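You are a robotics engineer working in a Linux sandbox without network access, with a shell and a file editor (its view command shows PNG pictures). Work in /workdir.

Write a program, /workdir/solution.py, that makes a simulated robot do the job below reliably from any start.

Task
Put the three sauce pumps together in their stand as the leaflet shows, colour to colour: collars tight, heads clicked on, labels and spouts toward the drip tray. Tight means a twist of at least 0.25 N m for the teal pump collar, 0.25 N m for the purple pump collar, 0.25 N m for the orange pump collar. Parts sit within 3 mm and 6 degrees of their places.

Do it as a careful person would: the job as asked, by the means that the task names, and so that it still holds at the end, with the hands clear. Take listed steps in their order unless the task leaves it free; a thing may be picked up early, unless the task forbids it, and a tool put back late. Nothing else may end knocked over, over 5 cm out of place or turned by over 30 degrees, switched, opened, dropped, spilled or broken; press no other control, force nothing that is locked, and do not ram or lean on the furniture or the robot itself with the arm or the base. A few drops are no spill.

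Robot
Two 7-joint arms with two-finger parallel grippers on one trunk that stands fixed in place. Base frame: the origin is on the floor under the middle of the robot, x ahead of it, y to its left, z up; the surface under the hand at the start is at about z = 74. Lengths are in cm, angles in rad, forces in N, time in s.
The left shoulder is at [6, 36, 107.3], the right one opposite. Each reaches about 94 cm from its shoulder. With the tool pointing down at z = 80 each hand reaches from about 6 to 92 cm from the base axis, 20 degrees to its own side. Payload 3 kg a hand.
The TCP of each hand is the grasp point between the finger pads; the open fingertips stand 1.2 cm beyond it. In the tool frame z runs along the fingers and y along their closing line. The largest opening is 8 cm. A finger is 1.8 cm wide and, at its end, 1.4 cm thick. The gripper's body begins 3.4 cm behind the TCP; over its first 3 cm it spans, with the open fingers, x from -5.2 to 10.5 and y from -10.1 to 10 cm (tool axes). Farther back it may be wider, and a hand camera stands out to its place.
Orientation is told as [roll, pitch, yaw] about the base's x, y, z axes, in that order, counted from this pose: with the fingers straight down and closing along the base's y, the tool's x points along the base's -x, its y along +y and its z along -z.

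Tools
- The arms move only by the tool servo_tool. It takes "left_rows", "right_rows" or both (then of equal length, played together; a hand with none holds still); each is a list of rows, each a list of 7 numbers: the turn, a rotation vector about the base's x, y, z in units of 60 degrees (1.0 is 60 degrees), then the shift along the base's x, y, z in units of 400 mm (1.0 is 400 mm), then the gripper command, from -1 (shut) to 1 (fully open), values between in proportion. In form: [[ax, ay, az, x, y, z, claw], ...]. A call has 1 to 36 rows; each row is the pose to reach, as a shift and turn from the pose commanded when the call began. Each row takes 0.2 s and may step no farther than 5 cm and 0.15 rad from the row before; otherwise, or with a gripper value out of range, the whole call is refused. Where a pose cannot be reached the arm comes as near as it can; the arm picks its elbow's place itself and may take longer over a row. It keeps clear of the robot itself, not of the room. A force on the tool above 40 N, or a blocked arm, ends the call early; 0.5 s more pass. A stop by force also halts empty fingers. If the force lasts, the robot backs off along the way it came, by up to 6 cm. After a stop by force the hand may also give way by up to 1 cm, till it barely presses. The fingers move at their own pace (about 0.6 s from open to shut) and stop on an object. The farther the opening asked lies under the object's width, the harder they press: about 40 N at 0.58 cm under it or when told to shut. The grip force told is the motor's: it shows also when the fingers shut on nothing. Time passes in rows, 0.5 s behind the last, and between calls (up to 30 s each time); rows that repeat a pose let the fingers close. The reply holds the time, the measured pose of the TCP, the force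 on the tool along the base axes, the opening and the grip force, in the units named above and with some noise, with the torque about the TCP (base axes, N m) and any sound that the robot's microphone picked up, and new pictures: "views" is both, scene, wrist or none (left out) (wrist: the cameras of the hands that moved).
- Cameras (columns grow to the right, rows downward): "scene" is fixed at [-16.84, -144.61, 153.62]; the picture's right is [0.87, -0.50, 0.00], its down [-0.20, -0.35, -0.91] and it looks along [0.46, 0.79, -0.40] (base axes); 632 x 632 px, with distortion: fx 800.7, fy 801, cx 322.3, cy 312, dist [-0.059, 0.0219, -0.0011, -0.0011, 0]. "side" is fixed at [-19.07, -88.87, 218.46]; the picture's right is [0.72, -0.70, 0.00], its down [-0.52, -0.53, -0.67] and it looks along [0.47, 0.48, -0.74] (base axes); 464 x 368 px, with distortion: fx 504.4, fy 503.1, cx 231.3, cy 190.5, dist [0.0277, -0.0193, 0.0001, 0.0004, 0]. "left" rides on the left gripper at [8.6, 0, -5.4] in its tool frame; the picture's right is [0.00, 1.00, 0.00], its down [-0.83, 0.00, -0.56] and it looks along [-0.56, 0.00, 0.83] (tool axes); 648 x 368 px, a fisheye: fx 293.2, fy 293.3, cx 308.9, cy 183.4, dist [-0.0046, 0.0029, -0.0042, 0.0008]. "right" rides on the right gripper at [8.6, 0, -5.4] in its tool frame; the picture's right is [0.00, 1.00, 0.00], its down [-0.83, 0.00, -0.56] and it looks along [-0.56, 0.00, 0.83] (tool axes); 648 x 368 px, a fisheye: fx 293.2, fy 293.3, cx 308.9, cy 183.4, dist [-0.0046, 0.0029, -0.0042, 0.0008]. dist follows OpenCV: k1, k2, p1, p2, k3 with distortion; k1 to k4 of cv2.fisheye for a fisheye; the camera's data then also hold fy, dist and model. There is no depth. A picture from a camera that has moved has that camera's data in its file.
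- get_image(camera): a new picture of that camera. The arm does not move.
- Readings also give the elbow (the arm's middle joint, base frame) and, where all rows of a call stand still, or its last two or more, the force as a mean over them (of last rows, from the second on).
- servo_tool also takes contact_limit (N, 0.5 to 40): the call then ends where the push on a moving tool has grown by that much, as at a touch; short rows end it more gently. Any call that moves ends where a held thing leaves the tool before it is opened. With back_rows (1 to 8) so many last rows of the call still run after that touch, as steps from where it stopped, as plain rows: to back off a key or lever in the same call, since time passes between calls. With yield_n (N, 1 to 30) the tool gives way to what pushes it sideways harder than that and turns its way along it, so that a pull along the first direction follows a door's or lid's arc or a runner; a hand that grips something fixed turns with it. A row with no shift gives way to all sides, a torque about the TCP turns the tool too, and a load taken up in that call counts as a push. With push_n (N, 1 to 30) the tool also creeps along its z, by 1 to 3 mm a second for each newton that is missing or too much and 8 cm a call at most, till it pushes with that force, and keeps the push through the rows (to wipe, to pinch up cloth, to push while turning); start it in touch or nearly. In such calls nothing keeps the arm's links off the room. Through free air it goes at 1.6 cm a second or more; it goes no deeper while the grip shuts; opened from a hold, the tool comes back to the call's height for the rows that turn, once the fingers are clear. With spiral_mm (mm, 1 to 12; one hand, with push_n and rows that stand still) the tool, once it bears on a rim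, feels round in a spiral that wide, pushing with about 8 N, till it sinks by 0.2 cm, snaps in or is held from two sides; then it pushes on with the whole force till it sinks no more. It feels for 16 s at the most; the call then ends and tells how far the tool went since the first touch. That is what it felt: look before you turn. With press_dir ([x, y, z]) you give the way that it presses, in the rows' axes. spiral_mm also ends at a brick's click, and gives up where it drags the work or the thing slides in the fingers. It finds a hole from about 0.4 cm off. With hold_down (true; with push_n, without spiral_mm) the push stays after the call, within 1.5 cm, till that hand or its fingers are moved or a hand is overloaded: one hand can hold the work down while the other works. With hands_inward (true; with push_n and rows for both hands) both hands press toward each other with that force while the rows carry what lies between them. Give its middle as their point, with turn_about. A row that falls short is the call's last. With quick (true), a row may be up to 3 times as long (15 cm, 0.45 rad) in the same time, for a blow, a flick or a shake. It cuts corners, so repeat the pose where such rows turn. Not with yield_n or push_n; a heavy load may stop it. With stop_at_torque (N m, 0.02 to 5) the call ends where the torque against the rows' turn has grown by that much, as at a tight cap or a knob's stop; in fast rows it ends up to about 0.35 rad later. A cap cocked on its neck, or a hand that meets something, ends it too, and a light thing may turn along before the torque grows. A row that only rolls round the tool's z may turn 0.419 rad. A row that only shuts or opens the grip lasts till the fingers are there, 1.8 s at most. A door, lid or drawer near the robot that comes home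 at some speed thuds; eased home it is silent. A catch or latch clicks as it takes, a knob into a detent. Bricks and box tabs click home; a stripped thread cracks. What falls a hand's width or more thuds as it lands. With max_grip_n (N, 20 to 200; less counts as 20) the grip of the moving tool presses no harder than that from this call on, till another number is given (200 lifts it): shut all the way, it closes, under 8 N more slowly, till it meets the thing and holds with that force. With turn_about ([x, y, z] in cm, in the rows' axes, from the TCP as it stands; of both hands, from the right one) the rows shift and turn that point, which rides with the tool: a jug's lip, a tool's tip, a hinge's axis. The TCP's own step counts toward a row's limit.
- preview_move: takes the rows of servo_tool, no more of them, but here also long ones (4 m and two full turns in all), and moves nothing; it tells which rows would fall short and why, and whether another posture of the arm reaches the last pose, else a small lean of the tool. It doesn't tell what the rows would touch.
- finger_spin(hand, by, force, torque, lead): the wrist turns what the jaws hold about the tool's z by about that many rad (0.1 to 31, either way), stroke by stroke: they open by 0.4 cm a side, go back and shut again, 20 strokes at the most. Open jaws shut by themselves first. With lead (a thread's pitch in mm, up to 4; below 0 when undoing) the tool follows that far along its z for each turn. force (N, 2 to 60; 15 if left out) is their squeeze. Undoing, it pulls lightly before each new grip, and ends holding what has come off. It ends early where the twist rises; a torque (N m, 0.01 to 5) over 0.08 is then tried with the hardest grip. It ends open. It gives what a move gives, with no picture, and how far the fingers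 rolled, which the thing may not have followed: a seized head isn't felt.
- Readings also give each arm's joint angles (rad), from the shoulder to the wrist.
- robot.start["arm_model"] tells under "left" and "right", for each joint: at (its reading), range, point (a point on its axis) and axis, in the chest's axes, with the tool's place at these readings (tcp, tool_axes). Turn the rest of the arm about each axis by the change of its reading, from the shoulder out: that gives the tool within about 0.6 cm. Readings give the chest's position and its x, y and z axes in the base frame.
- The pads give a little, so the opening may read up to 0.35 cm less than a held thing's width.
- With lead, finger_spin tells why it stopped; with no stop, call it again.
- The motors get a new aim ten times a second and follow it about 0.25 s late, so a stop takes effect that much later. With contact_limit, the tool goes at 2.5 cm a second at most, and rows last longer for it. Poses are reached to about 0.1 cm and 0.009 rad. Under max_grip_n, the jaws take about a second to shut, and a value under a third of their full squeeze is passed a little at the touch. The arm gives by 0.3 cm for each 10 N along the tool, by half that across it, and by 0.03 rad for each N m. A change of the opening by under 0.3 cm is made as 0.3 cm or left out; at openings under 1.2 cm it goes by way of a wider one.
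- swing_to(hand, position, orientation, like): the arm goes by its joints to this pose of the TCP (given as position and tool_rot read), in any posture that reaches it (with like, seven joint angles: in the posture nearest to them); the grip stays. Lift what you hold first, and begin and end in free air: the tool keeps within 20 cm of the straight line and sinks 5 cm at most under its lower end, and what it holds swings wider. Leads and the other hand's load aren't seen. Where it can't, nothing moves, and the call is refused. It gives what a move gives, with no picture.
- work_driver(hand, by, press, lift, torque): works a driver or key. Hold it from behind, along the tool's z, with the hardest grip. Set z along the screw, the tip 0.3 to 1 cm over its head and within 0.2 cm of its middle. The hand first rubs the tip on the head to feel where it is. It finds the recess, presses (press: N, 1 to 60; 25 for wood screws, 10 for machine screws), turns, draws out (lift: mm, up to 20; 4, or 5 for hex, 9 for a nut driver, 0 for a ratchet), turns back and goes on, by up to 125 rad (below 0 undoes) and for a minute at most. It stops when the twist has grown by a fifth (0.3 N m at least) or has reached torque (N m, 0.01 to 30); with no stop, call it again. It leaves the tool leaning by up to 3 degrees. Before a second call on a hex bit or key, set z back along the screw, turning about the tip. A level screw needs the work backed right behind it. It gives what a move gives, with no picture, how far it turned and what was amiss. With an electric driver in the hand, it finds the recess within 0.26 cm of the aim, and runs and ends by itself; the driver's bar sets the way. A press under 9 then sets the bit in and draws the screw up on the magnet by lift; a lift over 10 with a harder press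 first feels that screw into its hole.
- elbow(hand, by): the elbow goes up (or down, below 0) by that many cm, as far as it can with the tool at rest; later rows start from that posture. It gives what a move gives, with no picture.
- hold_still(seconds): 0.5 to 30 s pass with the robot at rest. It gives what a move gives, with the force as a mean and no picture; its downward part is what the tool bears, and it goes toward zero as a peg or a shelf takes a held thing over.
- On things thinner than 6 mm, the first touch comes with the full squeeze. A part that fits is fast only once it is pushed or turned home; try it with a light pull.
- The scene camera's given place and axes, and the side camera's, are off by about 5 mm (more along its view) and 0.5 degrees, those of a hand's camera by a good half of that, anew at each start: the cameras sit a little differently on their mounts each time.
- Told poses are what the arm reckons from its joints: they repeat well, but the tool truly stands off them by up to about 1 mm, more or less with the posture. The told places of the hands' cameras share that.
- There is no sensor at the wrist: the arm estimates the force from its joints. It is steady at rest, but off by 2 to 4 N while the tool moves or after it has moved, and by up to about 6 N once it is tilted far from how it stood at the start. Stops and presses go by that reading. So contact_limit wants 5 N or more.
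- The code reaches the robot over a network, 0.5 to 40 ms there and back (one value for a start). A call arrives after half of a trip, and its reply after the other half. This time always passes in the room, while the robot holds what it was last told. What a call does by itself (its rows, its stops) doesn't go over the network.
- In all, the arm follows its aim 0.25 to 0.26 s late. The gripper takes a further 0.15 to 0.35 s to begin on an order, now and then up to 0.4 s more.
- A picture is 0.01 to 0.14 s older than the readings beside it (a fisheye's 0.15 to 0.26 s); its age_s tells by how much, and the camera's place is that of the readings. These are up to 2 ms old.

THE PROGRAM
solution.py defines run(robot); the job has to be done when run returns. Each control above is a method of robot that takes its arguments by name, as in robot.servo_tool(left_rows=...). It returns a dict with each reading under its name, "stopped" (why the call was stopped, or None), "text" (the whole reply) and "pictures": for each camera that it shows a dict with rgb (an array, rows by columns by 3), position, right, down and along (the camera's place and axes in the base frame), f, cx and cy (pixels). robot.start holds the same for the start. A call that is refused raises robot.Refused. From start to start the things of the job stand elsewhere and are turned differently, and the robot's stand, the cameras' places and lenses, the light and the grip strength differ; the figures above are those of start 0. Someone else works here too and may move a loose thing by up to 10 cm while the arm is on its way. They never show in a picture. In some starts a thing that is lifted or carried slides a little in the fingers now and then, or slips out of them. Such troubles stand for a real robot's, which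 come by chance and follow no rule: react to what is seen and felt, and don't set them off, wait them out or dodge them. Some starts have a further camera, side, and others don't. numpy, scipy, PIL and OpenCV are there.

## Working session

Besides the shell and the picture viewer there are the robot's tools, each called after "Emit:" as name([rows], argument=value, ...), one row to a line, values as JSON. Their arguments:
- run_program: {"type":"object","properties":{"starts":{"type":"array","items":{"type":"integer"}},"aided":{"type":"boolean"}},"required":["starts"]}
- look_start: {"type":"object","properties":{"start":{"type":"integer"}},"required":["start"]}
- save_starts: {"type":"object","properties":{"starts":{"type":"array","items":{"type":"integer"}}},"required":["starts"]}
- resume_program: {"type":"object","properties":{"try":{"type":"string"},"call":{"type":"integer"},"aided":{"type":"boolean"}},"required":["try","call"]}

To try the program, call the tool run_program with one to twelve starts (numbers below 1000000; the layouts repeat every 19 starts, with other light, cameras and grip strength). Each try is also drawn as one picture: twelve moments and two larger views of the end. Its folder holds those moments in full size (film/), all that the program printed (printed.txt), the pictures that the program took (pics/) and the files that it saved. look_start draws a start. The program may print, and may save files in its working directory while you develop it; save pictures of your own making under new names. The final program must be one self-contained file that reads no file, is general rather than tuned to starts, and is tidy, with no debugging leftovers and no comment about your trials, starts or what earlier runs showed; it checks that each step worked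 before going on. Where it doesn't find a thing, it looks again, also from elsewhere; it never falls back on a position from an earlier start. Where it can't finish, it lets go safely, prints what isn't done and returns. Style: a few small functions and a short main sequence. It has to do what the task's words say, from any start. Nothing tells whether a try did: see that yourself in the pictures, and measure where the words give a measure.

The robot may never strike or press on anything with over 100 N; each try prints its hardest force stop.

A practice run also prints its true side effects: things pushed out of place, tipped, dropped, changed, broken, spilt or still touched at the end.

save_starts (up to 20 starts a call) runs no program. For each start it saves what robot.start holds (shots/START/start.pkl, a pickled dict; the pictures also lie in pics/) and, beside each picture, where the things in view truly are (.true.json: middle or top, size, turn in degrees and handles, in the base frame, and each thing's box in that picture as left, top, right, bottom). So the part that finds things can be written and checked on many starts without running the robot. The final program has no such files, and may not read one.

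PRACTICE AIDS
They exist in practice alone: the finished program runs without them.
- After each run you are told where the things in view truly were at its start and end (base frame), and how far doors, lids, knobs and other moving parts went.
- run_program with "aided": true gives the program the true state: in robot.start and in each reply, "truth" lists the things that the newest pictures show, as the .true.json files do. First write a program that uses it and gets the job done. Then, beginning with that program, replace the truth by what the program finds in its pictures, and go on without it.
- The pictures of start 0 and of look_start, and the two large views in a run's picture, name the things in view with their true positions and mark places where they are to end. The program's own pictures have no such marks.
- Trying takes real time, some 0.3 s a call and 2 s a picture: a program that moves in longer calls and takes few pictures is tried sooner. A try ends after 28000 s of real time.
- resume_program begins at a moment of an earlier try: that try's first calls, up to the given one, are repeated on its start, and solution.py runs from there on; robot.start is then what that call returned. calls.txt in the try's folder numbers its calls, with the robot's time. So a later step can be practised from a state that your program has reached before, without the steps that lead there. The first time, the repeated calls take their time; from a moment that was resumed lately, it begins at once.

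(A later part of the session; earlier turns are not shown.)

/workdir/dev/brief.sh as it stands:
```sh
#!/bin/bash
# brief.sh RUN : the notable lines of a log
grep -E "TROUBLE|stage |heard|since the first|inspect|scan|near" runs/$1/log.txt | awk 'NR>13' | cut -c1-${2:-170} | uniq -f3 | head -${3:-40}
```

Emit:
run_program(starts=[152,154,156,157,158,160,162,164,165,166,168,170], aided=true)

```text
start 152: the program ran to its end; ended at 1041 s after 363 calls; force stops 0; side effects: none; picture: runs/029_start152/film.png
truly, at the start (base frame, cm): teal tasting bottle middle [81.6, 28.6, 80.6], turned 94.0 degrees; teal pump tube middle [77.8, -46.8, 82.8], turned 90.0 degrees; purple tasting bottle middle [79.7, 10.5, 80.6], turned 163.0 degrees; purple pump tube middle [77.8, -31.2, 82.8], turned 90.0 degrees; orange tasting bottle middle [67.3, 24.1, 80.6], turned 100.0 degrees; orange pump tube middle [77.8, -39.0, 82.8], turned 90.0 degrees; steel drip tray middle [56.4, 25.3, 76.0], turned 111.0 degrees; teal pump collar middle [69.8, -39.0, 76.2], turned 90.0 degrees; teal pump head middle [58.9, -31.2, 76.5], turned -90.0 degrees; purple pump collar middle [67.7, -47.4, 76.2], turned 146.0 degrees; purple pump head middle [56.8, -37.5, 76.5], turned -132.0 degrees; orange pump collar middle [70.7, -32.5, 76.2], turned 126.0 degrees; orange pump head middle [59.0, -46.8, 76.5], turned -90.0 degrees; pump stand middle [67.0, -9.0, 75.5], turned -90.0 degrees; grey bottle board middle [68.1, 20.5, 74.6], turned -89.0 degrees; grey parts board middle [67.3, -39.0, 79.6], turned -90.0 degrees
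truly, at the end (base frame, cm): teal tasting bottle middle [70.3, -0.4, 80.4], turned -90.0 degrees; teal pump tube middle [70.3, -0.5, 83.4], turned 125.0 degrees; purple tasting bottle middle [70.3, -8.9, 80.4], turned -90.0 degrees; purple pump tube middle [70.2, -8.9, 83.4], turned 126.0 degrees; orange tasting bottle middle [70.2, -17.4, 80.4], turned -90.0 degrees; orange pump tube middle [70.2, -17.5, 83.4], turned 146.0 degrees; steel drip tray middle [63.5, -9.0, 75.8], turned 89.0 degrees; teal pump collar middle [70.3, -0.4, 85.4], turned -47.0 degrees; teal pump head middle [68.0, -0.5, 89.9], turned -90.0 degrees; purple pump collar middle [70.3, -8.9, 85.4], turned -12.0 degrees; purple pump head middle [67.9, -8.9, 89.9], turned -91.0 degrees; orange pump collar middle [70.2, -17.4, 85.4], turned -71.0 degrees; orange pump head middle [67.8, -17.5, 89.8], turned -90.0 degrees; grey parts board middle [67.6, -39.0, 79.6], turned -90.0 degrees
All three pumps stand assembled.

start 154: the program ran to its end; ended at 913 s after 343 calls; force stops 0; side effects: none; picture: runs/029_start154/film.png
truly, at the start (base frame, cm): teal tasting bottle middle [79.6, 29.6, 80.6], turned 101.0 degrees; teal pump tube middle [77.8, -31.8, 82.8], turned 90.0 degrees; purple tasting bottle middle [69.6, 34.5, 80.6], turned -154.0 degrees; purple pump tube middle [77.8, -16.2, 82.8], turned 90.0 degrees; orange tasting bottle middle [80.0, 38.6, 80.6], turned -169.0 degrees; orange pump tube middle [77.8, -24.0, 82.8], turned 90.0 degrees; steel drip tray middle [52.2, 35.5, 75.9], turned -63.0 degrees; teal pump collar middle [71.9, -23.8, 76.2], turned 67.0 degrees; teal pump head middle [62.4, -16.1, 76.5], turned 26.0 degrees; purple pump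 collar middle [69.8, -31.8, 76.2], turned 90.0 degrees; purple pump head middle [61.7, -23.4, 76.5], turned 83.0 degrees; orange pump collar middle [68.8, -11.0, 75.8], turned -80.0 degrees; orange pump head middle [61.5, -32.0, 76.5], turned 12.0 degrees; grey parts board middle [67.3, -24.0, 79.6], turned -90.0 degrees; pump stand middle [67.0, 6.0, 75.5], turned -90.0 degrees; grey bottle board middle [67.3, 36.0, 74.6], turned -90.0 degrees
truly, at the end (base frame, cm): teal tasting bottle middle [70.1, 14.5, 80.4], turned -89.0 degrees; teal pump tube middle [70.1, 14.5, 83.4], turned 114.0 degrees; purple tasting bottle middle [70.1, 6.1, 80.4], turned -89.0 degrees; purple pump tube middle [70.2, 6.0, 83.4], turned 106.0 degrees; orange tasting bottle middle [70.1, -2.5, 80.4], turned -90.0 degrees; orange pump tube middle [70.1, -2.5, 83.4], turned 156.0 degrees; steel drip tray middle [63.4, 5.9, 75.8], turned -91.0 degrees; teal pump collar middle [70.1, 14.5, 85.4], turned -82.0 degrees; teal pump head middle [67.8, 14.5, 89.9], turned -91.0 degrees; purple pump collar middle [70.1, 6.1, 85.4], turned -48.0 degrees; purple pump head middle [67.8, 6.0, 89.8], turned -90.0 degrees; orange pump collar middle [70.1, -2.5, 85.4], turned 38.0 degrees; orange pump head middle [67.7, -2.4, 89.9], turned -90.0 degrees; grey bottle board middle [67.3, 36.0, 74.6], turned -90.0 degrees; grey parts board middle [67.3, -24.0, 79.6], turned -90.0 degrees
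the teal bottle slipped out of the fingers
All three pumps stand assembled.

start 156: the program ran to its end; ended at 842 s after 315 calls; force stops 0; side effects: none; picture: runs/029_start156/film.png
truly, at the start (base frame, cm): teal tasting bottle middle [69.9, 23.2, 80.6], turned 144.0 degrees; teal pump tube middle [77.8, -36.8, 82.8], turned 90.0 degrees; purple tasting bottle middle [79.7, 40.2, 80.6], turned -90.0 degrees; purple pump tube middle [77.8, -21.2, 82.8], turned 90.0 degrees; orange tasting bottle middle [67.1, 42.7, 80.6], turned 35.0 degrees; orange pump tube middle [77.8, -29.0, 82.8], turned 90.0 degrees; steel drip tray middle [52.3, 26.6, 75.9], turned 100.0 degrees; teal pump collar middle [71.5, -20.0, 76.2], turned 107.0 degrees; teal pump head middle [65.5, -42.0, 76.5], turned 0.0 degrees; purple pump collar middle [72.6, -35.0, 76.2], turned 110.0 degrees; purple pump head middle [60.3, -28.2, 76.5], turned 170.0 degrees; orange pump collar middle [64.6, -16.3, 76.0], turned -95.0 degrees; orange pump head middle [58.9, -36.8, 76.5], turned -90.0 degrees; grey parts board middle [67.3, -29.0, 79.6], turned -90.0 degrees; pump stand middle [67.0, 1.0, 75.5], turned -90.0 degrees; grey bottle board middle [67.3, 31.0, 74.6], turned -90.0 degrees
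truly, at the end (base frame, cm): teal tasting bottle middle [70.1, 9.5, 80.4], turned -91.0 degrees; teal pump tube middle [70.1, 9.5, 83.4], turned 96.0 degrees; purple tasting bottle middle [70.1, 1.0, 80.4], turned -89.0 degrees; purple pump tube middle [70.1, 1.1, 83.4], turned 80.0 degrees; orange tasting bottle middle [70.2, -7.5, 80.4], turned -90.0 degrees; orange pump tube middle [70.1, -7.5, 83.4], turned 61.0 degrees; steel drip tray middle [63.4, 0.9, 75.8], turned 89.0 degrees; teal pump collar middle [70.1, 9.5, 85.4], turned -4.0 degrees; teal pump head middle [67.7, 9.6, 89.9], turned -91.0 degrees; purple pump collar middle [70.1, 1.0, 85.4], turned -54.0 degrees; purple pump head middle [67.8, 1.1, 89.9], turned -90.0 degrees; orange pump collar middle [70.2, -7.5, 85.4], turned 29.0 degrees; orange pump head middle [67.8, -7.5, 89.9], turned -90.0 degrees; grey bottle board middle [67.3, 31.0, 74.6], turned -90.0 degrees; grey parts board middle [67.3, -29.0, 79.6], turned -90.0 degrees
All three pumps stand assembled.

start 157: the program ran to its end; ended at 820 s after 292 calls; force stops 0; side effects: none; picture: runs/029_start157/film.png
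truly, at the start (base frame, cm): teal tasting bottle middle [79.2, 29.3, 80.6], turned 156.0 degrees; teal pump tube middle [77.8, -41.8, 82.8], turned 90.0 degrees; purple tasting bottle middle [65.8, 18.8, 80.6], turned -163.0 degrees; purple pump tube middle [77.8, -26.2, 82.8], turned 90.0 degrees; orange tasting bottle middle [76.0, 17.2, 80.6], turned 174.0 degrees; orange pump tube middle [77.8, -34.0, 82.8], turned 90.0 degrees; steel drip tray middle [58.2, 30.5, 76.0], turned 88.0 degrees; teal pump collar middle [69.8, -34.0, 76.2], turned 90.0 degrees; teal pump head middle [58.9, -26.2, 76.5], turned -90.0 degrees; purple pump collar middle [68.0, -43.7, 76.2], turned 176.0 degrees; purple pump head middle [59.5, -34.0, 76.5], turned 116.0 degrees; orange pump collar middle [66.6, -22.1, 76.2], turned -166.0 degrees; orange pump head middle [70.3, -27.8, 76.5], turned 87.0 degrees; grey bottle board middle [67.3, 26.0, 74.6], turned -90.0 degrees; grey parts board middle [67.3, -34.0, 79.6], turned -90.0 degrees; pump stand middle [67.0, -4.0, 75.5], turned -90.0 degrees
truly, at the end (base frame, cm): teal tasting bottle middle [70.1, 4.6, 80.4], turned -90.0 degrees; teal pump tube middle [70.1, 4.5, 83.4], turned 83.0 degrees; purple tasting bottle middle [70.2, -3.9, 80.4], turned -90.0 degrees; purple pump tube middle [70.1, -3.9, 83.4], turned 93.0 degrees; orange tasting bottle middle [70.2, -12.5, 80.4], turned -90.0 degrees; orange pump tube middle [70.2, -12.6, 83.4], turned 80.0 degrees; steel drip tray middle [63.4, -4.1, 75.8], turned 90.0 degrees; teal pump collar middle [70.1, 4.6, 85.4], turned -37.0 degrees; teal pump head middle [67.7, 4.5, 89.9], turned -90.0 degrees; purple pump collar middle [70.2, -3.9, 85.4], turned 9.0 degrees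; purple pump head middle [67.8, -3.9, 89.9], turned -91.0 degrees; orange pump collar middle [70.2, -12.5, 85.4], turned 9.0 degrees; orange pump head middle [67.8, -12.5, 89.9], turned -92.0 degrees; grey parts board middle [67.3, -34.0, 79.6], turned -90.0 degrees; grey bottle board middle [67.3, 26.0, 74.6], turned -90.0 degrees
All three pumps stand assembled.

start 158: the program ran to its end; ended at 1021 s after 395 calls; force stops 0; side effects: none; picture: runs/029_start158/film.png
truly, at the start (base frame, cm): teal tasting bottle middle [77.0, 17.2, 80.6], turned 137.0 degrees; teal pump tube middle [77.8, -41.8, 82.8], turned 90.0 degrees; purple tasting bottle middle [66.3, 24.7, 80.6], turned 59.0 degrees; purple pump tube middle [77.8, -26.2, 82.8], turned 90.0 degrees; orange tasting bottle middle [79.2, 45.5, 76.6], turned 8.0 degrees; orange pump tube middle [77.8, -34.0, 82.8], turned 90.0 degrees; steel drip tray middle [55.2, 32.5, 76.0], turned -97.0 degrees; teal pump collar middle [66.6, -33.5, 76.2], turned -31.0 degrees; teal pump head middle [62.7, -18.8, 74.9], turned -167.0 degrees; purple pump collar middle [69.8, -41.8, 76.2], turned 90.0 degrees; purple pump head middle [58.9, -34.0, 76.5], turned -90.0 degrees; orange pump collar middle [72.4, -21.4, 76.0], turned -46.0 degrees; orange pump head middle [61.4, -42.1, 76.5], turned -90.0 degrees; grey bottle board middle [67.2, 27.2, 74.6], turned -97.0 degrees; grey parts board middle [67.3, -34.0, 79.6], turned -90.0 degrees; pump stand middle [67.0, -4.0, 75.5], turned -90.0 degrees
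truly, at the end (base frame, cm): teal tasting bottle middle [70.1, 4.5, 80.4], turned -91.0 degrees; teal pump tube middle [70.1, 4.4, 83.4], turned 111.0 degrees; purple tasting bottle middle [70.1, -3.9, 80.4], turned -89.0 degrees; purple pump tube middle [70.1, -3.9, 83.4], turned 127.0 degrees; orange tasting bottle middle [70.1, -12.4, 80.4], turned -90.0 degrees; orange pump tube middle [70.1, -12.5, 83.4], turned 79.0 degrees; steel drip tray middle [63.4, -4.0, 75.8], turned -90.0 degrees; teal pump collar middle [70.1, 4.5, 85.4], turned 155.0 degrees; teal pump head middle [67.7, 4.5, 89.8], turned -90.0 degrees; purple pump collar middle [70.1, -3.9, 85.4], turned -67.0 degrees; purple pump head middle [67.8, -3.9, 89.9], turned -89.0 degrees; orange pump collar middle [70.1, -12.4, 85.4], turned 61.0 degrees; orange pump head middle [67.8, -12.5, 89.9], turned -89.0 degrees; grey parts board middle [67.3, -34.0, 79.6], turned -90.0 degrees; grey bottle board middle [67.2, 27.2, 74.6], turned -97.0 degrees
All three pumps stand assembled.

start 160: the program ran to its end; ended at 866 s after 314 calls; force stops 0; side effects: none; picture: runs/029_start160/film.png
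truly, at the start (base frame, cm): teal tasting bottle middle [69.1, 26.8, 80.6], turned -171.0 degrees; teal pump tube middle [77.8, -31.8, 82.8], turned 90.0 degrees; purple tasting bottle middle [77.4, 26.6, 80.6], turned 174.0 degrees; purple pump tube middle [77.8, -16.2, 82.8], turned 90.0 degrees; orange tasting bottle middle [68.9, 45.4, 80.6], turned 77.0 degrees; orange pump tube middle [77.8, -24.0, 82.8], turned 90.0 degrees; steel drip tray middle [53.7, 34.1, 76.0], turned 75.0 degrees; teal pump collar middle [68.2, -19.6, 76.2], turned 54.0 degrees; teal pump head middle [60.9, -14.2, 76.5], turned -11.0 degrees; purple pump collar middle [66.9, -32.2, 76.2], turned -123.0 degrees; purple pump head middle [58.9, -24.0, 76.5], turned -90.0 degrees; orange pump collar middle [68.1, -11.2, 75.9], turned 130.0 degrees; orange pump head middle [58.9, -31.8, 76.5], turned -90.0 degrees; grey bottle board middle [67.5, 35.9, 74.6], turned -94.0 degrees; grey parts board middle [67.3, -24.0, 79.6], turned -90.0 degrees; pump stand middle [67.0, 6.0, 75.5], turned -90.0 degrees
truly, at the end (base frame, cm): teal tasting bottle middle [70.2, 14.5, 80.4], turned -90.0 degrees; teal pump tube middle [70.2, 14.5, 83.4], turned 84.0 degrees; purple tasting bottle middle [70.2, 6.1, 80.4], turned -90.0 degrees; purple pump tube middle [70.1, 6.1, 83.4], turned 89.0 degrees; orange tasting bottle middle [70.2, -2.4, 80.4], turned -90.0 degrees; orange pump tube middle [70.1, -2.4, 83.4], turned 113.0 degrees; steel drip tray middle [63.3, 6.0, 75.8], turned 90.0 degrees; teal pump collar middle [70.2, 14.5, 85.4], turned -92.0 degrees; teal pump head middle [67.8, 14.5, 89.9], turned -89.0 degrees; purple pump collar middle [70.2, 6.1, 85.4], turned 73.0 degrees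; purple pump head middle [67.8, 6.0, 90.0], turned -89.0 degrees; orange pump collar middle [70.2, -2.4, 85.4], turned -119.0 degrees; orange pump head middle [67.8, -2.5, 89.9], turned -89.0 degrees; grey bottle board middle [67.5, 35.9, 74.6], turned -94.0 degrees; grey parts board middle [67.3, -24.0, 79.6], turned -90.0 degrees
All three pumps stand assembled.

start 162: the program ran to its end; ended at 994 s after 442 calls; force stops 0; side effects: none; picture: runs/029_start162/film.png
truly, at the start (base frame, cm): teal tasting bottle middle [80.5, 42.2, 80.6], turned -102.0 degrees; teal pump tube middle [83.0, -36.9, 82.8], turned 92.0 degrees; purple tasting bottle middle [79.4, 25.1, 80.6], turned 2.0 degrees; purple pump tube middle [82.5, -21.3, 82.8], turned 92.0 degrees; orange tasting bottle middle [71.3, 40.8, 80.6], turned -170.0 degrees; orange pump tube middle [82.8, -29.1, 82.8], turned 92.0 degrees; steel drip tray middle [63.7, 35.6, 76.0], turned -83.0 degrees; teal pump collar middle [74.8, -31.2, 76.2], turned -59.0 degrees; teal pump head middle [67.3, -21.7, 76.5], turned -147.0 degrees; purple pump collar middle [72.3, -38.2, 76.2], turned 100.0 degrees; purple pump head middle [63.9, -29.7, 76.5], turned -88.0 degrees; orange pump collar middle [74.2, -16.3, 75.8], turned 134.0 degrees; orange pump head middle [64.2, -37.5, 76.5], turned -88.0 degrees; grey parts board middle [72.3, -29.4, 79.6], turned -88.0 degrees; grey bottle board middle [72.6, 31.9, 74.6], turned -87.0 degrees; pump stand middle [72.0, 1.0, 75.5], turned -90.0 degrees
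truly, at the end (base frame, cm): teal tasting bottle middle [75.2, 9.5, 80.4], turned -90.0 degrees; teal pump tube middle [75.1, 9.5, 83.4], turned 118.0 degrees; purple tasting bottle middle [75.2, 1.1, 80.4], turned -90.0 degrees; purple pump tube middle [75.2, 1.1, 83.4], turned 108.0 degrees; orange tasting bottle middle [75.1, -7.4, 80.4], turned -90.0 degrees; orange pump tube middle [75.1, -7.4, 83.4], turned 93.0 degrees; steel drip tray middle [68.3, 0.9, 75.8], turned -90.0 degrees; teal pump collar middle [83.5, -35.3, 76.2], turned -66.0 degrees; teal pump head middle [67.3, -21.7, 76.5], turned -147.0 degrees; purple pump collar middle [75.2, 1.1, 85.4], turned -77.0 degrees; purple pump head middle [72.8, 1.1, 89.9], turned -90.0 degrees; orange pump collar middle [75.1, -7.4, 85.4], turned -106.0 degrees; orange pump head middle [72.7, -7.4, 89.9], turned -90.0 degrees; grey bottle board middle [72.6, 31.9, 74.6], turned -87.0 degrees; grey parts board middle [72.3, -29.4, 79.6], turned -88.0 degrees
the teal collar is not where it was
no hand can get at the teal collar
no hand can get at the teal collar
no hand can get at the teal collar
no hand can get at the teal collar
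no hand can get at the teal collar
Not done: teal collar, teal head

start 164: the program ran to its end; ended at 949 s after 368 calls; force stops 0; side effects: none; picture: runs/029_start164/film.png
truly, at the start (base frame, cm): teal tasting bottle middle [74.5, 41.7, 80.6], turned 78.0 degrees; teal pump tube middle [77.8, -36.8, 82.8], turned 90.0 degrees; purple tasting bottle middle [76.8, 30.3, 80.6], turned -52.0 degrees; purple pump tube middle [77.8, -21.2, 82.8], turned 90.0 degrees; orange tasting bottle middle [64.3, 41.4, 80.6], turned -170.0 degrees; orange pump tube middle [77.8, -29.0, 82.8], turned 90.0 degrees; steel drip tray middle [53.6, 30.3, 76.0], turned -6.0 degrees; teal pump collar middle [72.7, -27.8, 76.2], turned -177.0 degrees; teal pump head middle [58.9, -21.2, 76.5], turned -90.0 degrees; purple pump collar middle [68.3, -41.7, 75.9], turned 159.0 degrees; purple pump head middle [59.1, -29.3, 76.5], turned 167.0 degrees; orange pump collar middle [63.1, -15.9, 75.8], turned -99.0 degrees; orange pump head middle [58.9, -36.8, 76.5], turned -90.0 degrees; grey parts board middle [67.3, -29.0, 79.6], turned -90.0 degrees; grey bottle board middle [68.0, 31.2, 74.6], turned -91.0 degrees; pump stand middle [67.0, 1.0, 75.5], turned -90.0 degrees
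truly, at the end (base frame, cm): teal tasting bottle middle [70.2, 9.6, 80.4], turned -90.0 degrees; teal pump tube middle [70.1, 9.5, 83.4], turned 93.0 degrees; purple tasting bottle middle [70.1, 1.1, 80.4], turned -89.0 degrees; purple pump tube middle [70.1, 1.1, 83.4], turned 92.0 degrees; orange tasting bottle middle [70.0, -7.4, 80.4], turned -90.0 degrees; orange pump tube middle [70.0, -7.5, 83.4], turned 88.0 degrees; steel drip tray middle [63.5, 0.9, 75.8], turned -90.0 degrees; teal pump collar middle [70.2, 9.6, 85.4], turned 97.0 degrees; teal pump head middle [67.8, 9.5, 89.9], turned -89.0 degrees; purple pump collar middle [70.1, 1.1, 85.4], turned -69.0 degrees; purple pump head middle [67.8, 1.1, 89.9], turned -90.0 degrees; orange pump collar middle [70.0, -7.4, 85.4], turned 33.0 degrees; orange pump head middle [67.7, -7.5, 89.9], turned -90.0 degrees; grey bottle board middle [68.0, 31.2, 74.6], turned -91.0 degrees; grey parts board middle [67.3, -29.0, 79.6], turned -90.0 degrees
the teal collar slipped out of the fingers
All three pumps stand assembled.

start 165: the program ran to its end; ended at 945 s after 361 calls; force stops 0; side effects: none; picture: runs/029_start165/film.png
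truly, at the start (base frame, cm): teal tasting bottle middle [79.4, 33.4, 80.6], turned 58.0 degrees; teal pump tube middle [77.8, -36.8, 82.8], turned 90.0 degrees; purple tasting bottle middle [67.9, 18.3, 80.6], turned -87.0 degrees; purple pump tube middle [77.8, -21.2, 82.8], turned 90.0 degrees; orange tasting bottle middle [70.8, 35.7, 80.6], turned 58.0 degrees; orange pump tube middle [77.8, -29.0, 82.8], turned 90.0 degrees; steel drip tray middle [52.9, 33.2, 76.0], turned 63.0 degrees; teal pump collar middle [71.6, -29.9, 76.2], turned 23.0 degrees; teal pump head middle [58.9, -21.2, 76.5], turned -90.0 degrees; purple pump collar middle [72.2, -37.3, 76.2], turned 134.0 degrees; purple pump head middle [58.9, -29.0, 76.5], turned -90.0 degrees; orange pump collar middle [67.5, -16.0, 75.8], turned -169.0 degrees; orange pump head middle [61.2, -36.9, 76.5], turned -62.0 degrees; grey bottle board middle [67.2, 30.0, 74.6], turned -88.0 degrees; pump stand middle [67.0, 1.0, 75.5], turned -90.0 degrees; grey parts board middle [67.3, -29.0, 79.6], turned -90.0 degrees
truly, at the end (base frame, cm): teal tasting bottle middle [70.1, 9.5, 80.4], turned -90.0 degrees; teal pump tube middle [70.1, 9.4, 83.4], turned 91.0 degrees; purple tasting bottle middle [70.1, 1.0, 80.4], turned -90.0 degrees; purple pump tube middle [70.1, 1.0, 83.4], turned 111.0 degrees; orange tasting bottle middle [70.0, -7.4, 80.4], turned -90.0 degrees; orange pump tube middle [70.0, -7.5, 83.4], turned 121.0 degrees; steel drip tray middle [63.3, 1.1, 75.8], turned 90.0 degrees; teal pump collar middle [70.1, 9.5, 85.4], turned -118.0 degrees; teal pump head middle [67.7, 9.4, 89.9], turned -89.0 degrees; purple pump collar middle [70.1, 1.0, 85.4], turned -18.0 degrees; purple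 pump head middle [67.7, 1.0, 89.9], turned -90.0 degrees; orange pump collar middle [70.0, -7.4, 85.4], turned -58.0 degrees; orange pump head middle [67.7, -7.5, 89.8], turned -89.0 degrees; grey bottle board middle [67.2, 30.0, 74.6], turned -88.0 degrees; grey parts board middle [67.3, -29.0, 79.6], turned -90.0 degrees
All three pumps stand assembled.

start 166: the program ran to its end; ended at 914 s after 352 calls; force stops 0; side effects: none; picture: runs/029_start166/film.png
truly, at the start (base frame, cm): teal tasting bottle middle [69.2, 28.6, 80.6], turned -105.0 degrees; teal pump tube middle [77.8, -46.8, 82.8], turned 90.0 degrees; purple tasting bottle middle [79.1, 12.0, 80.6], turned -122.0 degrees; purple pump tube middle [77.8, -31.2, 82.8], turned 90.0 degrees; orange tasting bottle middle [80.9, 29.7, 80.6], turned -96.0 degrees; orange pump tube middle [77.8, -39.0, 82.8], turned 90.0 degrees; steel drip tray middle [53.8, 18.9, 76.0], turned -146.0 degrees; teal pump collar middle [71.9, -39.7, 76.2], turned -80.0 degrees; teal pump head middle [58.9, -31.2, 76.5], turned -90.0 degrees; purple pump collar middle [66.8, -50.1, 76.2], turned -161.0 degrees; purple pump head middle [59.5, -39.9, 76.5], turned -134.0 degrees; orange pump collar middle [67.2, -28.6, 76.2], turned -34.0 degrees; orange pump head middle [59.0, -46.8, 76.5], turned -90.0 degrees; grey parts board middle [67.3, -39.0, 79.6], turned -90.0 degrees; pump stand middle [67.0, -9.0, 75.5], turned -90.0 degrees
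truly, at the end (base frame, cm): teal tasting bottle middle [70.1, -0.5, 80.4], turned -89.0 degrees; teal pump tube middle [70.2, -0.4, 83.4], turned 91.0 degrees; purple tasting bottle middle [70.2, -8.9, 80.4], turned -90.0 degrees; purple pump tube middle [70.2, -9.0, 83.4], turned 92.0 degrees; orange tasting bottle middle [70.1, -17.5, 80.4], turned -91.0 degrees; orange pump tube middle [70.2, -17.5, 83.4], turned 89.0 degrees; steel drip tray middle [63.4, -8.8, 75.8], turned -89.0 degrees; teal pump collar middle [70.1, -0.5, 85.4], turned 139.0 degrees; teal pump head middle [67.8, -0.4, 89.9], turned -90.0 degrees; purple pump collar middle [70.2, -8.9, 85.4], turned 32.0 degrees; purple pump head middle [67.8, -9.0, 89.9], turned -90.0 degrees; orange pump collar middle [70.1, -17.5, 85.4], turned 149.0 degrees; orange pump head middle [67.8, -17.5, 89.9], turned -91.0 degrees; grey parts board middle [67.3, -39.0, 79.6], turned -90.0 degrees
the purple bottle slipped out of the fingers
the orange tube is not where it was
All three pumps stand assembled.

start 168: the program ran to its end; ended at 1026 s after 394 calls; force stops 0; side effects: none; picture: runs/029_start168/film.png
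truly, at the start (base frame, cm): teal tasting bottle middle [80.5, 37.5, 80.6], turned 160.0 degrees; teal pump tube middle [77.4, -29.2, 82.8], turned 88.0 degrees; purple tasting bottle middle [70.7, 37.2, 80.6], turned 91.0 degrees; purple pump tube middle [78.0, -13.6, 82.8], turned 88.0 degrees; orange tasting bottle middle [73.1, 47.2, 80.6], turned 12.0 degrees; orange pump tube middle [77.7, -21.4, 82.8], turned 88.0 degrees; steel drip tray middle [53.8, 32.3, 76.0], turned -107.0 degrees; teal pump collar middle [66.6, -22.2, 76.2], turned -97.0 degrees; teal pump head middle [62.3, -11.5, 76.5], turned -91.0 degrees; purple pump collar middle [69.8, -34.3, 75.8], turned 104.0 degrees; purple pump head middle [58.8, -20.7, 76.5], turned -92.0 degrees; orange pump collar middle [70.4, -11.4, 76.2], turned -44.0 degrees; orange pump head middle [62.5, -31.3, 76.5], turned -40.0 degrees; grey parts board middle [67.2, -21.0, 79.6], turned -92.0 degrees; pump stand middle [67.0, 6.0, 75.5], turned -90.0 degrees; grey bottle board middle [67.9, 36.1, 74.6], turned -87.0 degrees
truly, at the end (base frame, cm): teal tasting bottle middle [70.1, 14.6, 80.4], turned -90.0 degrees; teal pump tube middle [70.1, 14.5, 83.4], turned 130.0 degrees; purple tasting bottle middle [70.2, 6.1, 80.4], turned -90.0 degrees; purple pump tube middle [70.2, 6.0, 83.4], turned 100.0 degrees; orange tasting bottle middle [70.1, -2.4, 80.4], turned -90.0 degrees; orange pump tube middle [70.1, -2.5, 83.4], turned 54.0 degrees; steel drip tray middle [63.5, 6.0, 75.8], turned -90.0 degrees; teal pump collar middle [70.1, 14.6, 85.4], turned 101.0 degrees; teal pump head middle [67.7, 14.5, 89.9], turned -89.0 degrees; purple pump collar middle [70.2, 6.1, 85.4], turned -117.0 degrees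; purple pump head middle [67.8, 6.0, 89.8], turned -90.0 degrees; orange pump collar middle [70.1, -2.4, 85.4], turned -171.0 degrees; orange pump head middle [67.7, -2.5, 89.9], turned -90.0 degrees; grey bottle board middle [67.9, 36.1, 74.6], turned -87.0 degrees
the tray slipped out of the fingers
the orange bottle slipped out of the fingers
All three pumps stand assembled.

start 170: the program ran to its end; ended at 814 s after 299 calls; force stops 0; side effects: none; picture: runs/029_start170/film.png
truly, at the start (base frame, cm): teal tasting bottle middle [79.4, 33.3, 80.6], turned 146.0 degrees; teal pump tube middle [77.8, -31.8, 82.8], turned 90.0 degrees; purple tasting bottle middle [65.1, 26.2, 80.6], turned -117.0 degrees; purple pump tube middle [77.8, -16.2, 82.8], turned 90.0 degrees; orange tasting bottle middle [79.3, 42.6, 80.6], turned 177.0 degrees; orange pump tube middle [77.8, -24.0, 82.8], turned 90.0 degrees; steel drip tray middle [57.4, 38.6, 76.0], turned 86.0 degrees; teal pump collar middle [69.8, -24.0, 76.2], turned 90.0 degrees; teal pump head middle [58.9, -16.2, 76.5], turned -90.0 degrees; purple pump collar middle [69.8, -31.8, 76.2], turned 90.0 degrees; purple pump head middle [58.9, -24.0, 76.5], turned -90.0 degrees; orange pump collar middle [68.5, -14.6, 76.2], turned 162.0 degrees; orange pump head middle [58.9, -31.8, 76.5], turned -90.0 degrees; grey parts board middle [67.3, -24.0, 79.6], turned -90.0 degrees; grey bottle board middle [68.0, 34.8, 74.6], turned -91.0 degrees; pump stand middle [67.0, 6.0, 75.5], turned -90.0 degrees
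truly, at the end (base frame, cm): teal tasting bottle middle [70.1, 14.5, 80.4], turned -90.0 degrees; teal pump tube middle [70.1, 14.5, 83.4], turned 129.0 degrees; purple tasting bottle middle [70.2, 6.0, 80.4], turned -90.0 degrees; purple pump tube middle [70.1, 6.0, 83.4], turned 91.0 degrees; orange tasting bottle middle [70.1, -2.4, 80.4], turned -90.0 degrees; orange pump tube middle [70.1, -2.4, 83.4], turned 127.0 degrees; steel drip tray middle [63.4, 6.0, 75.8], turned 89.0 degrees; teal pump collar middle [70.1, 14.5, 85.4], turned -102.0 degrees; teal pump head middle [67.8, 14.5, 89.9], turned -90.0 degrees; purple pump collar middle [70.2, 6.0, 85.4], turned -79.0 degrees; purple pump head middle [67.8, 6.0, 89.9], turned -90.0 degrees; orange pump collar middle [70.1, -2.4, 85.4], turned -11.0 degrees; orange pump head middle [67.7, -2.4, 89.9], turned -90.0 degrees; grey bottle board middle [68.0, 34.8, 74.6], turned -91.0 degrees; grey parts board middle [67.3, -24.0, 79.6], turned -90.0 degrees
the teal collar is not where it was
All three pumps stand assembled.
```

```bash
cd /workdir; grep -A14 "not where it was" runs/029_start162/log.txt | cut -c1-200; dev/brief.sh 029_start152 200 | grep -v "heard: snap"; cat dev/movetest.py
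```

```text
 672.3 c270 v83 TROUBLE the teal collar is not where it was
 694.3 c282 v88 scan teal collar 0.78 [ 83.53 -35.31  76.2 ] yaw 164.7 tilt 0.0 ERR [ 0.03 -0.01  0.  ] yaw 0.0 truetilt 0
 694.3 c282 v88 TROUBLE no hand can get at the teal collar
 713.1 c292 v93 scan teal collar 0.58 [ 83.5 -35.3  76.2] yaw -4.3 tilt 0.0 ERR [-0. -0.  0.] yaw 0.0 truetilt 0
 728.5 c300 v97   near teal collar 0.53 [ 83.51 -35.31  76.2 ] yaw 164.5 tilt 0.0 ERR [ 0.01 -0.01  0.  ] yaw 0.0 truetilt 0
 745.5 c310 v102 scan teal collar 0.74 [ 83.58 -35.33  76.2 ] yaw 1.9 tilt 0.0 ERR [ 0.08 -0.03  0.  ] yaw 0.0 truetilt 0
 745.5 c310 v102 TROUBLE no hand can get at the teal collar
 764.4 c319 v106       [right p=[ 84.47 -35.97  96.76] w=7.98 F=[-2.4  0.6  0.5]] ['right hand out of reach, approached as far as the arm can: row 1']
 764.4 c319 v106    elbow 0.072
 767.3 c321 v107 scan teal collar 0.58 [ 83.52 -35.3   76.2 ] yaw -3.2 tilt 0.0 ERR [ 0.02 -0.    0.  ] yaw 0.0 truetilt 0
 782.6 c329 v111   near teal collar 0.53 [ 83.51 -35.31  76.2 ] yaw -133.4 tilt 0.0 ERR [ 0.01 -0.01  0.  ] yaw 0.0 truetilt 0
 800.3 c339 v116 scan teal collar 0.74 [ 83.54 -35.34  76.2 ] yaw 2.4 tilt 0.0 ERR [ 0.04 -0.04  0.  ] yaw 0.0 truetilt 0
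 800.3 c339 v116 TROUBLE no hand can get at the teal collar
 817.6 c348 v120       [right p=[ 77.39 -35.32  95.7 ] w=7.98 F=[-2.8  0.5 -1.4]] ['right hand out of reach, approached as far as the arm can: row 1']
 817.6 c348 v120    elbow -0.161
 173.3 c82 v32 stage purple bottle left 2.2 (array([-0.04, -0.18,  0.  ]), np.float64(-15.64749097933499)) [47.95 -8.86 73.99]
 570.5 c229 v69       [right p=[70.38 -8.92 87.86] w=3.91 F=[-4.1  0.4  8.7]] ['the right tool went since the first touch: [0.24, -0.03, 0.08]']
 601.0 c238 v70       [right p=[70.35 -9.02 87.81] w=3.91 F=[-2.3  1.9  5.3]] ['the right tool went since the first touch: [0.27, -0.1, 0.04]']
 631.6 c247 v71       [right p=[70.08 -9.3  87.77] w=3.91 F=[0.5 2.5 5.5]] ['the right tool went since the first touch: [-0.03, -0.34, 0.0]']
 810.3 c279 v78       [right p=[70.42 -0.74 87.8 ] w=3.84 F=[-0.5  1.8  7.6]] ['the right tool went since the first touch: [0.03, -0.31, -0.03]']
 840.7 c288 v79       [right p=[70.53 -0.67 87.81] w=3.84 F=[-2.5  1.8  6.6]] ['the right tool went since the first touch: [0.28, -0.16, 0.02]']
 968.3 c321 v88 inspect orange head 0.74 [ 67.72 -17.51  89.74] yaw -0.6 tilt 0.5 ERR [-0.08 -0.01 -0.06] yaw -0.6 truetilt 1
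1035.7 c361 v99 inspect orange head 0.7 [ 67.71 -17.52  89.83] yaw -0.3 tilt 1.9 ERR [-0.09 -0.02  0.03] yaw -0.3 truetilt 1
1035.7 c361 v99 inspect purple head 0.79 [67.85 -8.92 89.91] yaw -1.0 tilt 1.8 ERR [-0.05 -0.02  0.01] yaw 0.0 truetilt 2
1035.7 c361 v99 inspect teal head 0.74 [67.95 -0.53 89.92] yaw -0.2 tilt 1.8 ERR [-0.05 -0.03  0.02] yaw -0.2 truetilt 1
# a head or collar shifted anywhere on the parts board, with the earlier steps done
import sys; A=sys.argv[1:]; sys.argv=[sys.argv[0],'[]']
exec(open('/workdir/dev/plantest.py').read())
rng=np.random.default_rng(int(A[2]) if len(A)>2 else 1); bad=0; n=0
for kind,lean,xs,ys in eval(A[0]):
  for trial in range(int(A[1])):
    s=int(rng.choice([0,5,15,18,12,14,11])); colour=COLOURS[rng.integers(3)]
    T=pickle.load(open(f'/workdir/data/truth{s}.pkl','rb')); r=R(); r.start=pickle.load(open(f'/workdir/shots/{s}/start.pkl','rb'))
    sc=Scene(r)
    for b,c in zip(sc.every('bottle'),COLOURS): b.colour=c
    for th in [sc.stand]+sc.parts: th.pose=tp(T,th); th.views=[FV]
    sc.leaflet.pose=sc.stand.pose; sc.place_rack(); part=sc.part(kind,colour)
    for p in sc.parts:
        if p is part: break
        p.pose=sc.seat(p); p.seated=True
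    for p in sc.every(kind):
        if p is not part and POCKET_Y[p.colour]<POCKET_Y[colour]: p.pose=sc.seat(p); p.seated=True
        elif p is not part: p.pose=tp(T,p)
    while True:
        xy=carry(sc.stand.pose,[rng.uniform(*xs),rng.uniform(*ys),0])
        part.pose=shift(*xy[:2],TABLE+BOARD)@grounded(part,turn('zyz',rng.uniform(0,360),-lean,rng.choice([90,270]) if lean>45 else 0))
        if clearance(carry(part.pose,skin(part.solid.pieces,1))+[0,0,.3],sc.known(part))>.25: break
    out=[f'{kind} {lean} L{s} {colour[0]} S{sc.stand.pose[:2,3].round()} {(part.pose[:3,3]-sc.stand.pose[:3,3])[:2].round()} spout {np.degrees(np.arctan2(-part.pose[1,0],-part.pose[0,0])):.0f} axis {np.degrees(np.arctan2(part.pose[1,2],part.pose[0,2])):.0f}']; t0=time.time()
    def desc(w):
        a=w.arm; p0=a.split(part.pose@w.grasp.pose); p1=a.split(w.goal@w.grasp.pose)
        return f"{a.name[0]}{w.cost:.1f}w{w.grasp.width}({np.degrees(np.linalg.norm(p0[0])):.0f}>{np.degrees(np.linalg.norm(p1[0])):.0f})"
    for step in range(7):
        w=plan_seating(sc,part); d=plan_staging(sc,part) if not w or w.cost>5.5 else None
        if w and not (d and d.cost<w.cost-1.5): out.append('SEAT '+desc(w)); break
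        if not d:
            B=[(o,plan_staging(sc,o)) for o in blockers(sc,part)]; B=[b for b in B if b[1]]
            if not B: out.append('FAIL'); bad+=1; break
            out.append(f'room {B[0][0]}'); B[0][0].pose=B[0][1].goal; B[0][0].staged=True; continue
        out.append(f'stage{tilt(d.goal):.0f} '+desc(d)); part.pose=d.goal; part.staged=True
    n+=1; print(*out,f'{time.time()-t0:.0f}s',sep=' | ',flush=True)
print('failed',bad,'of',n)
```

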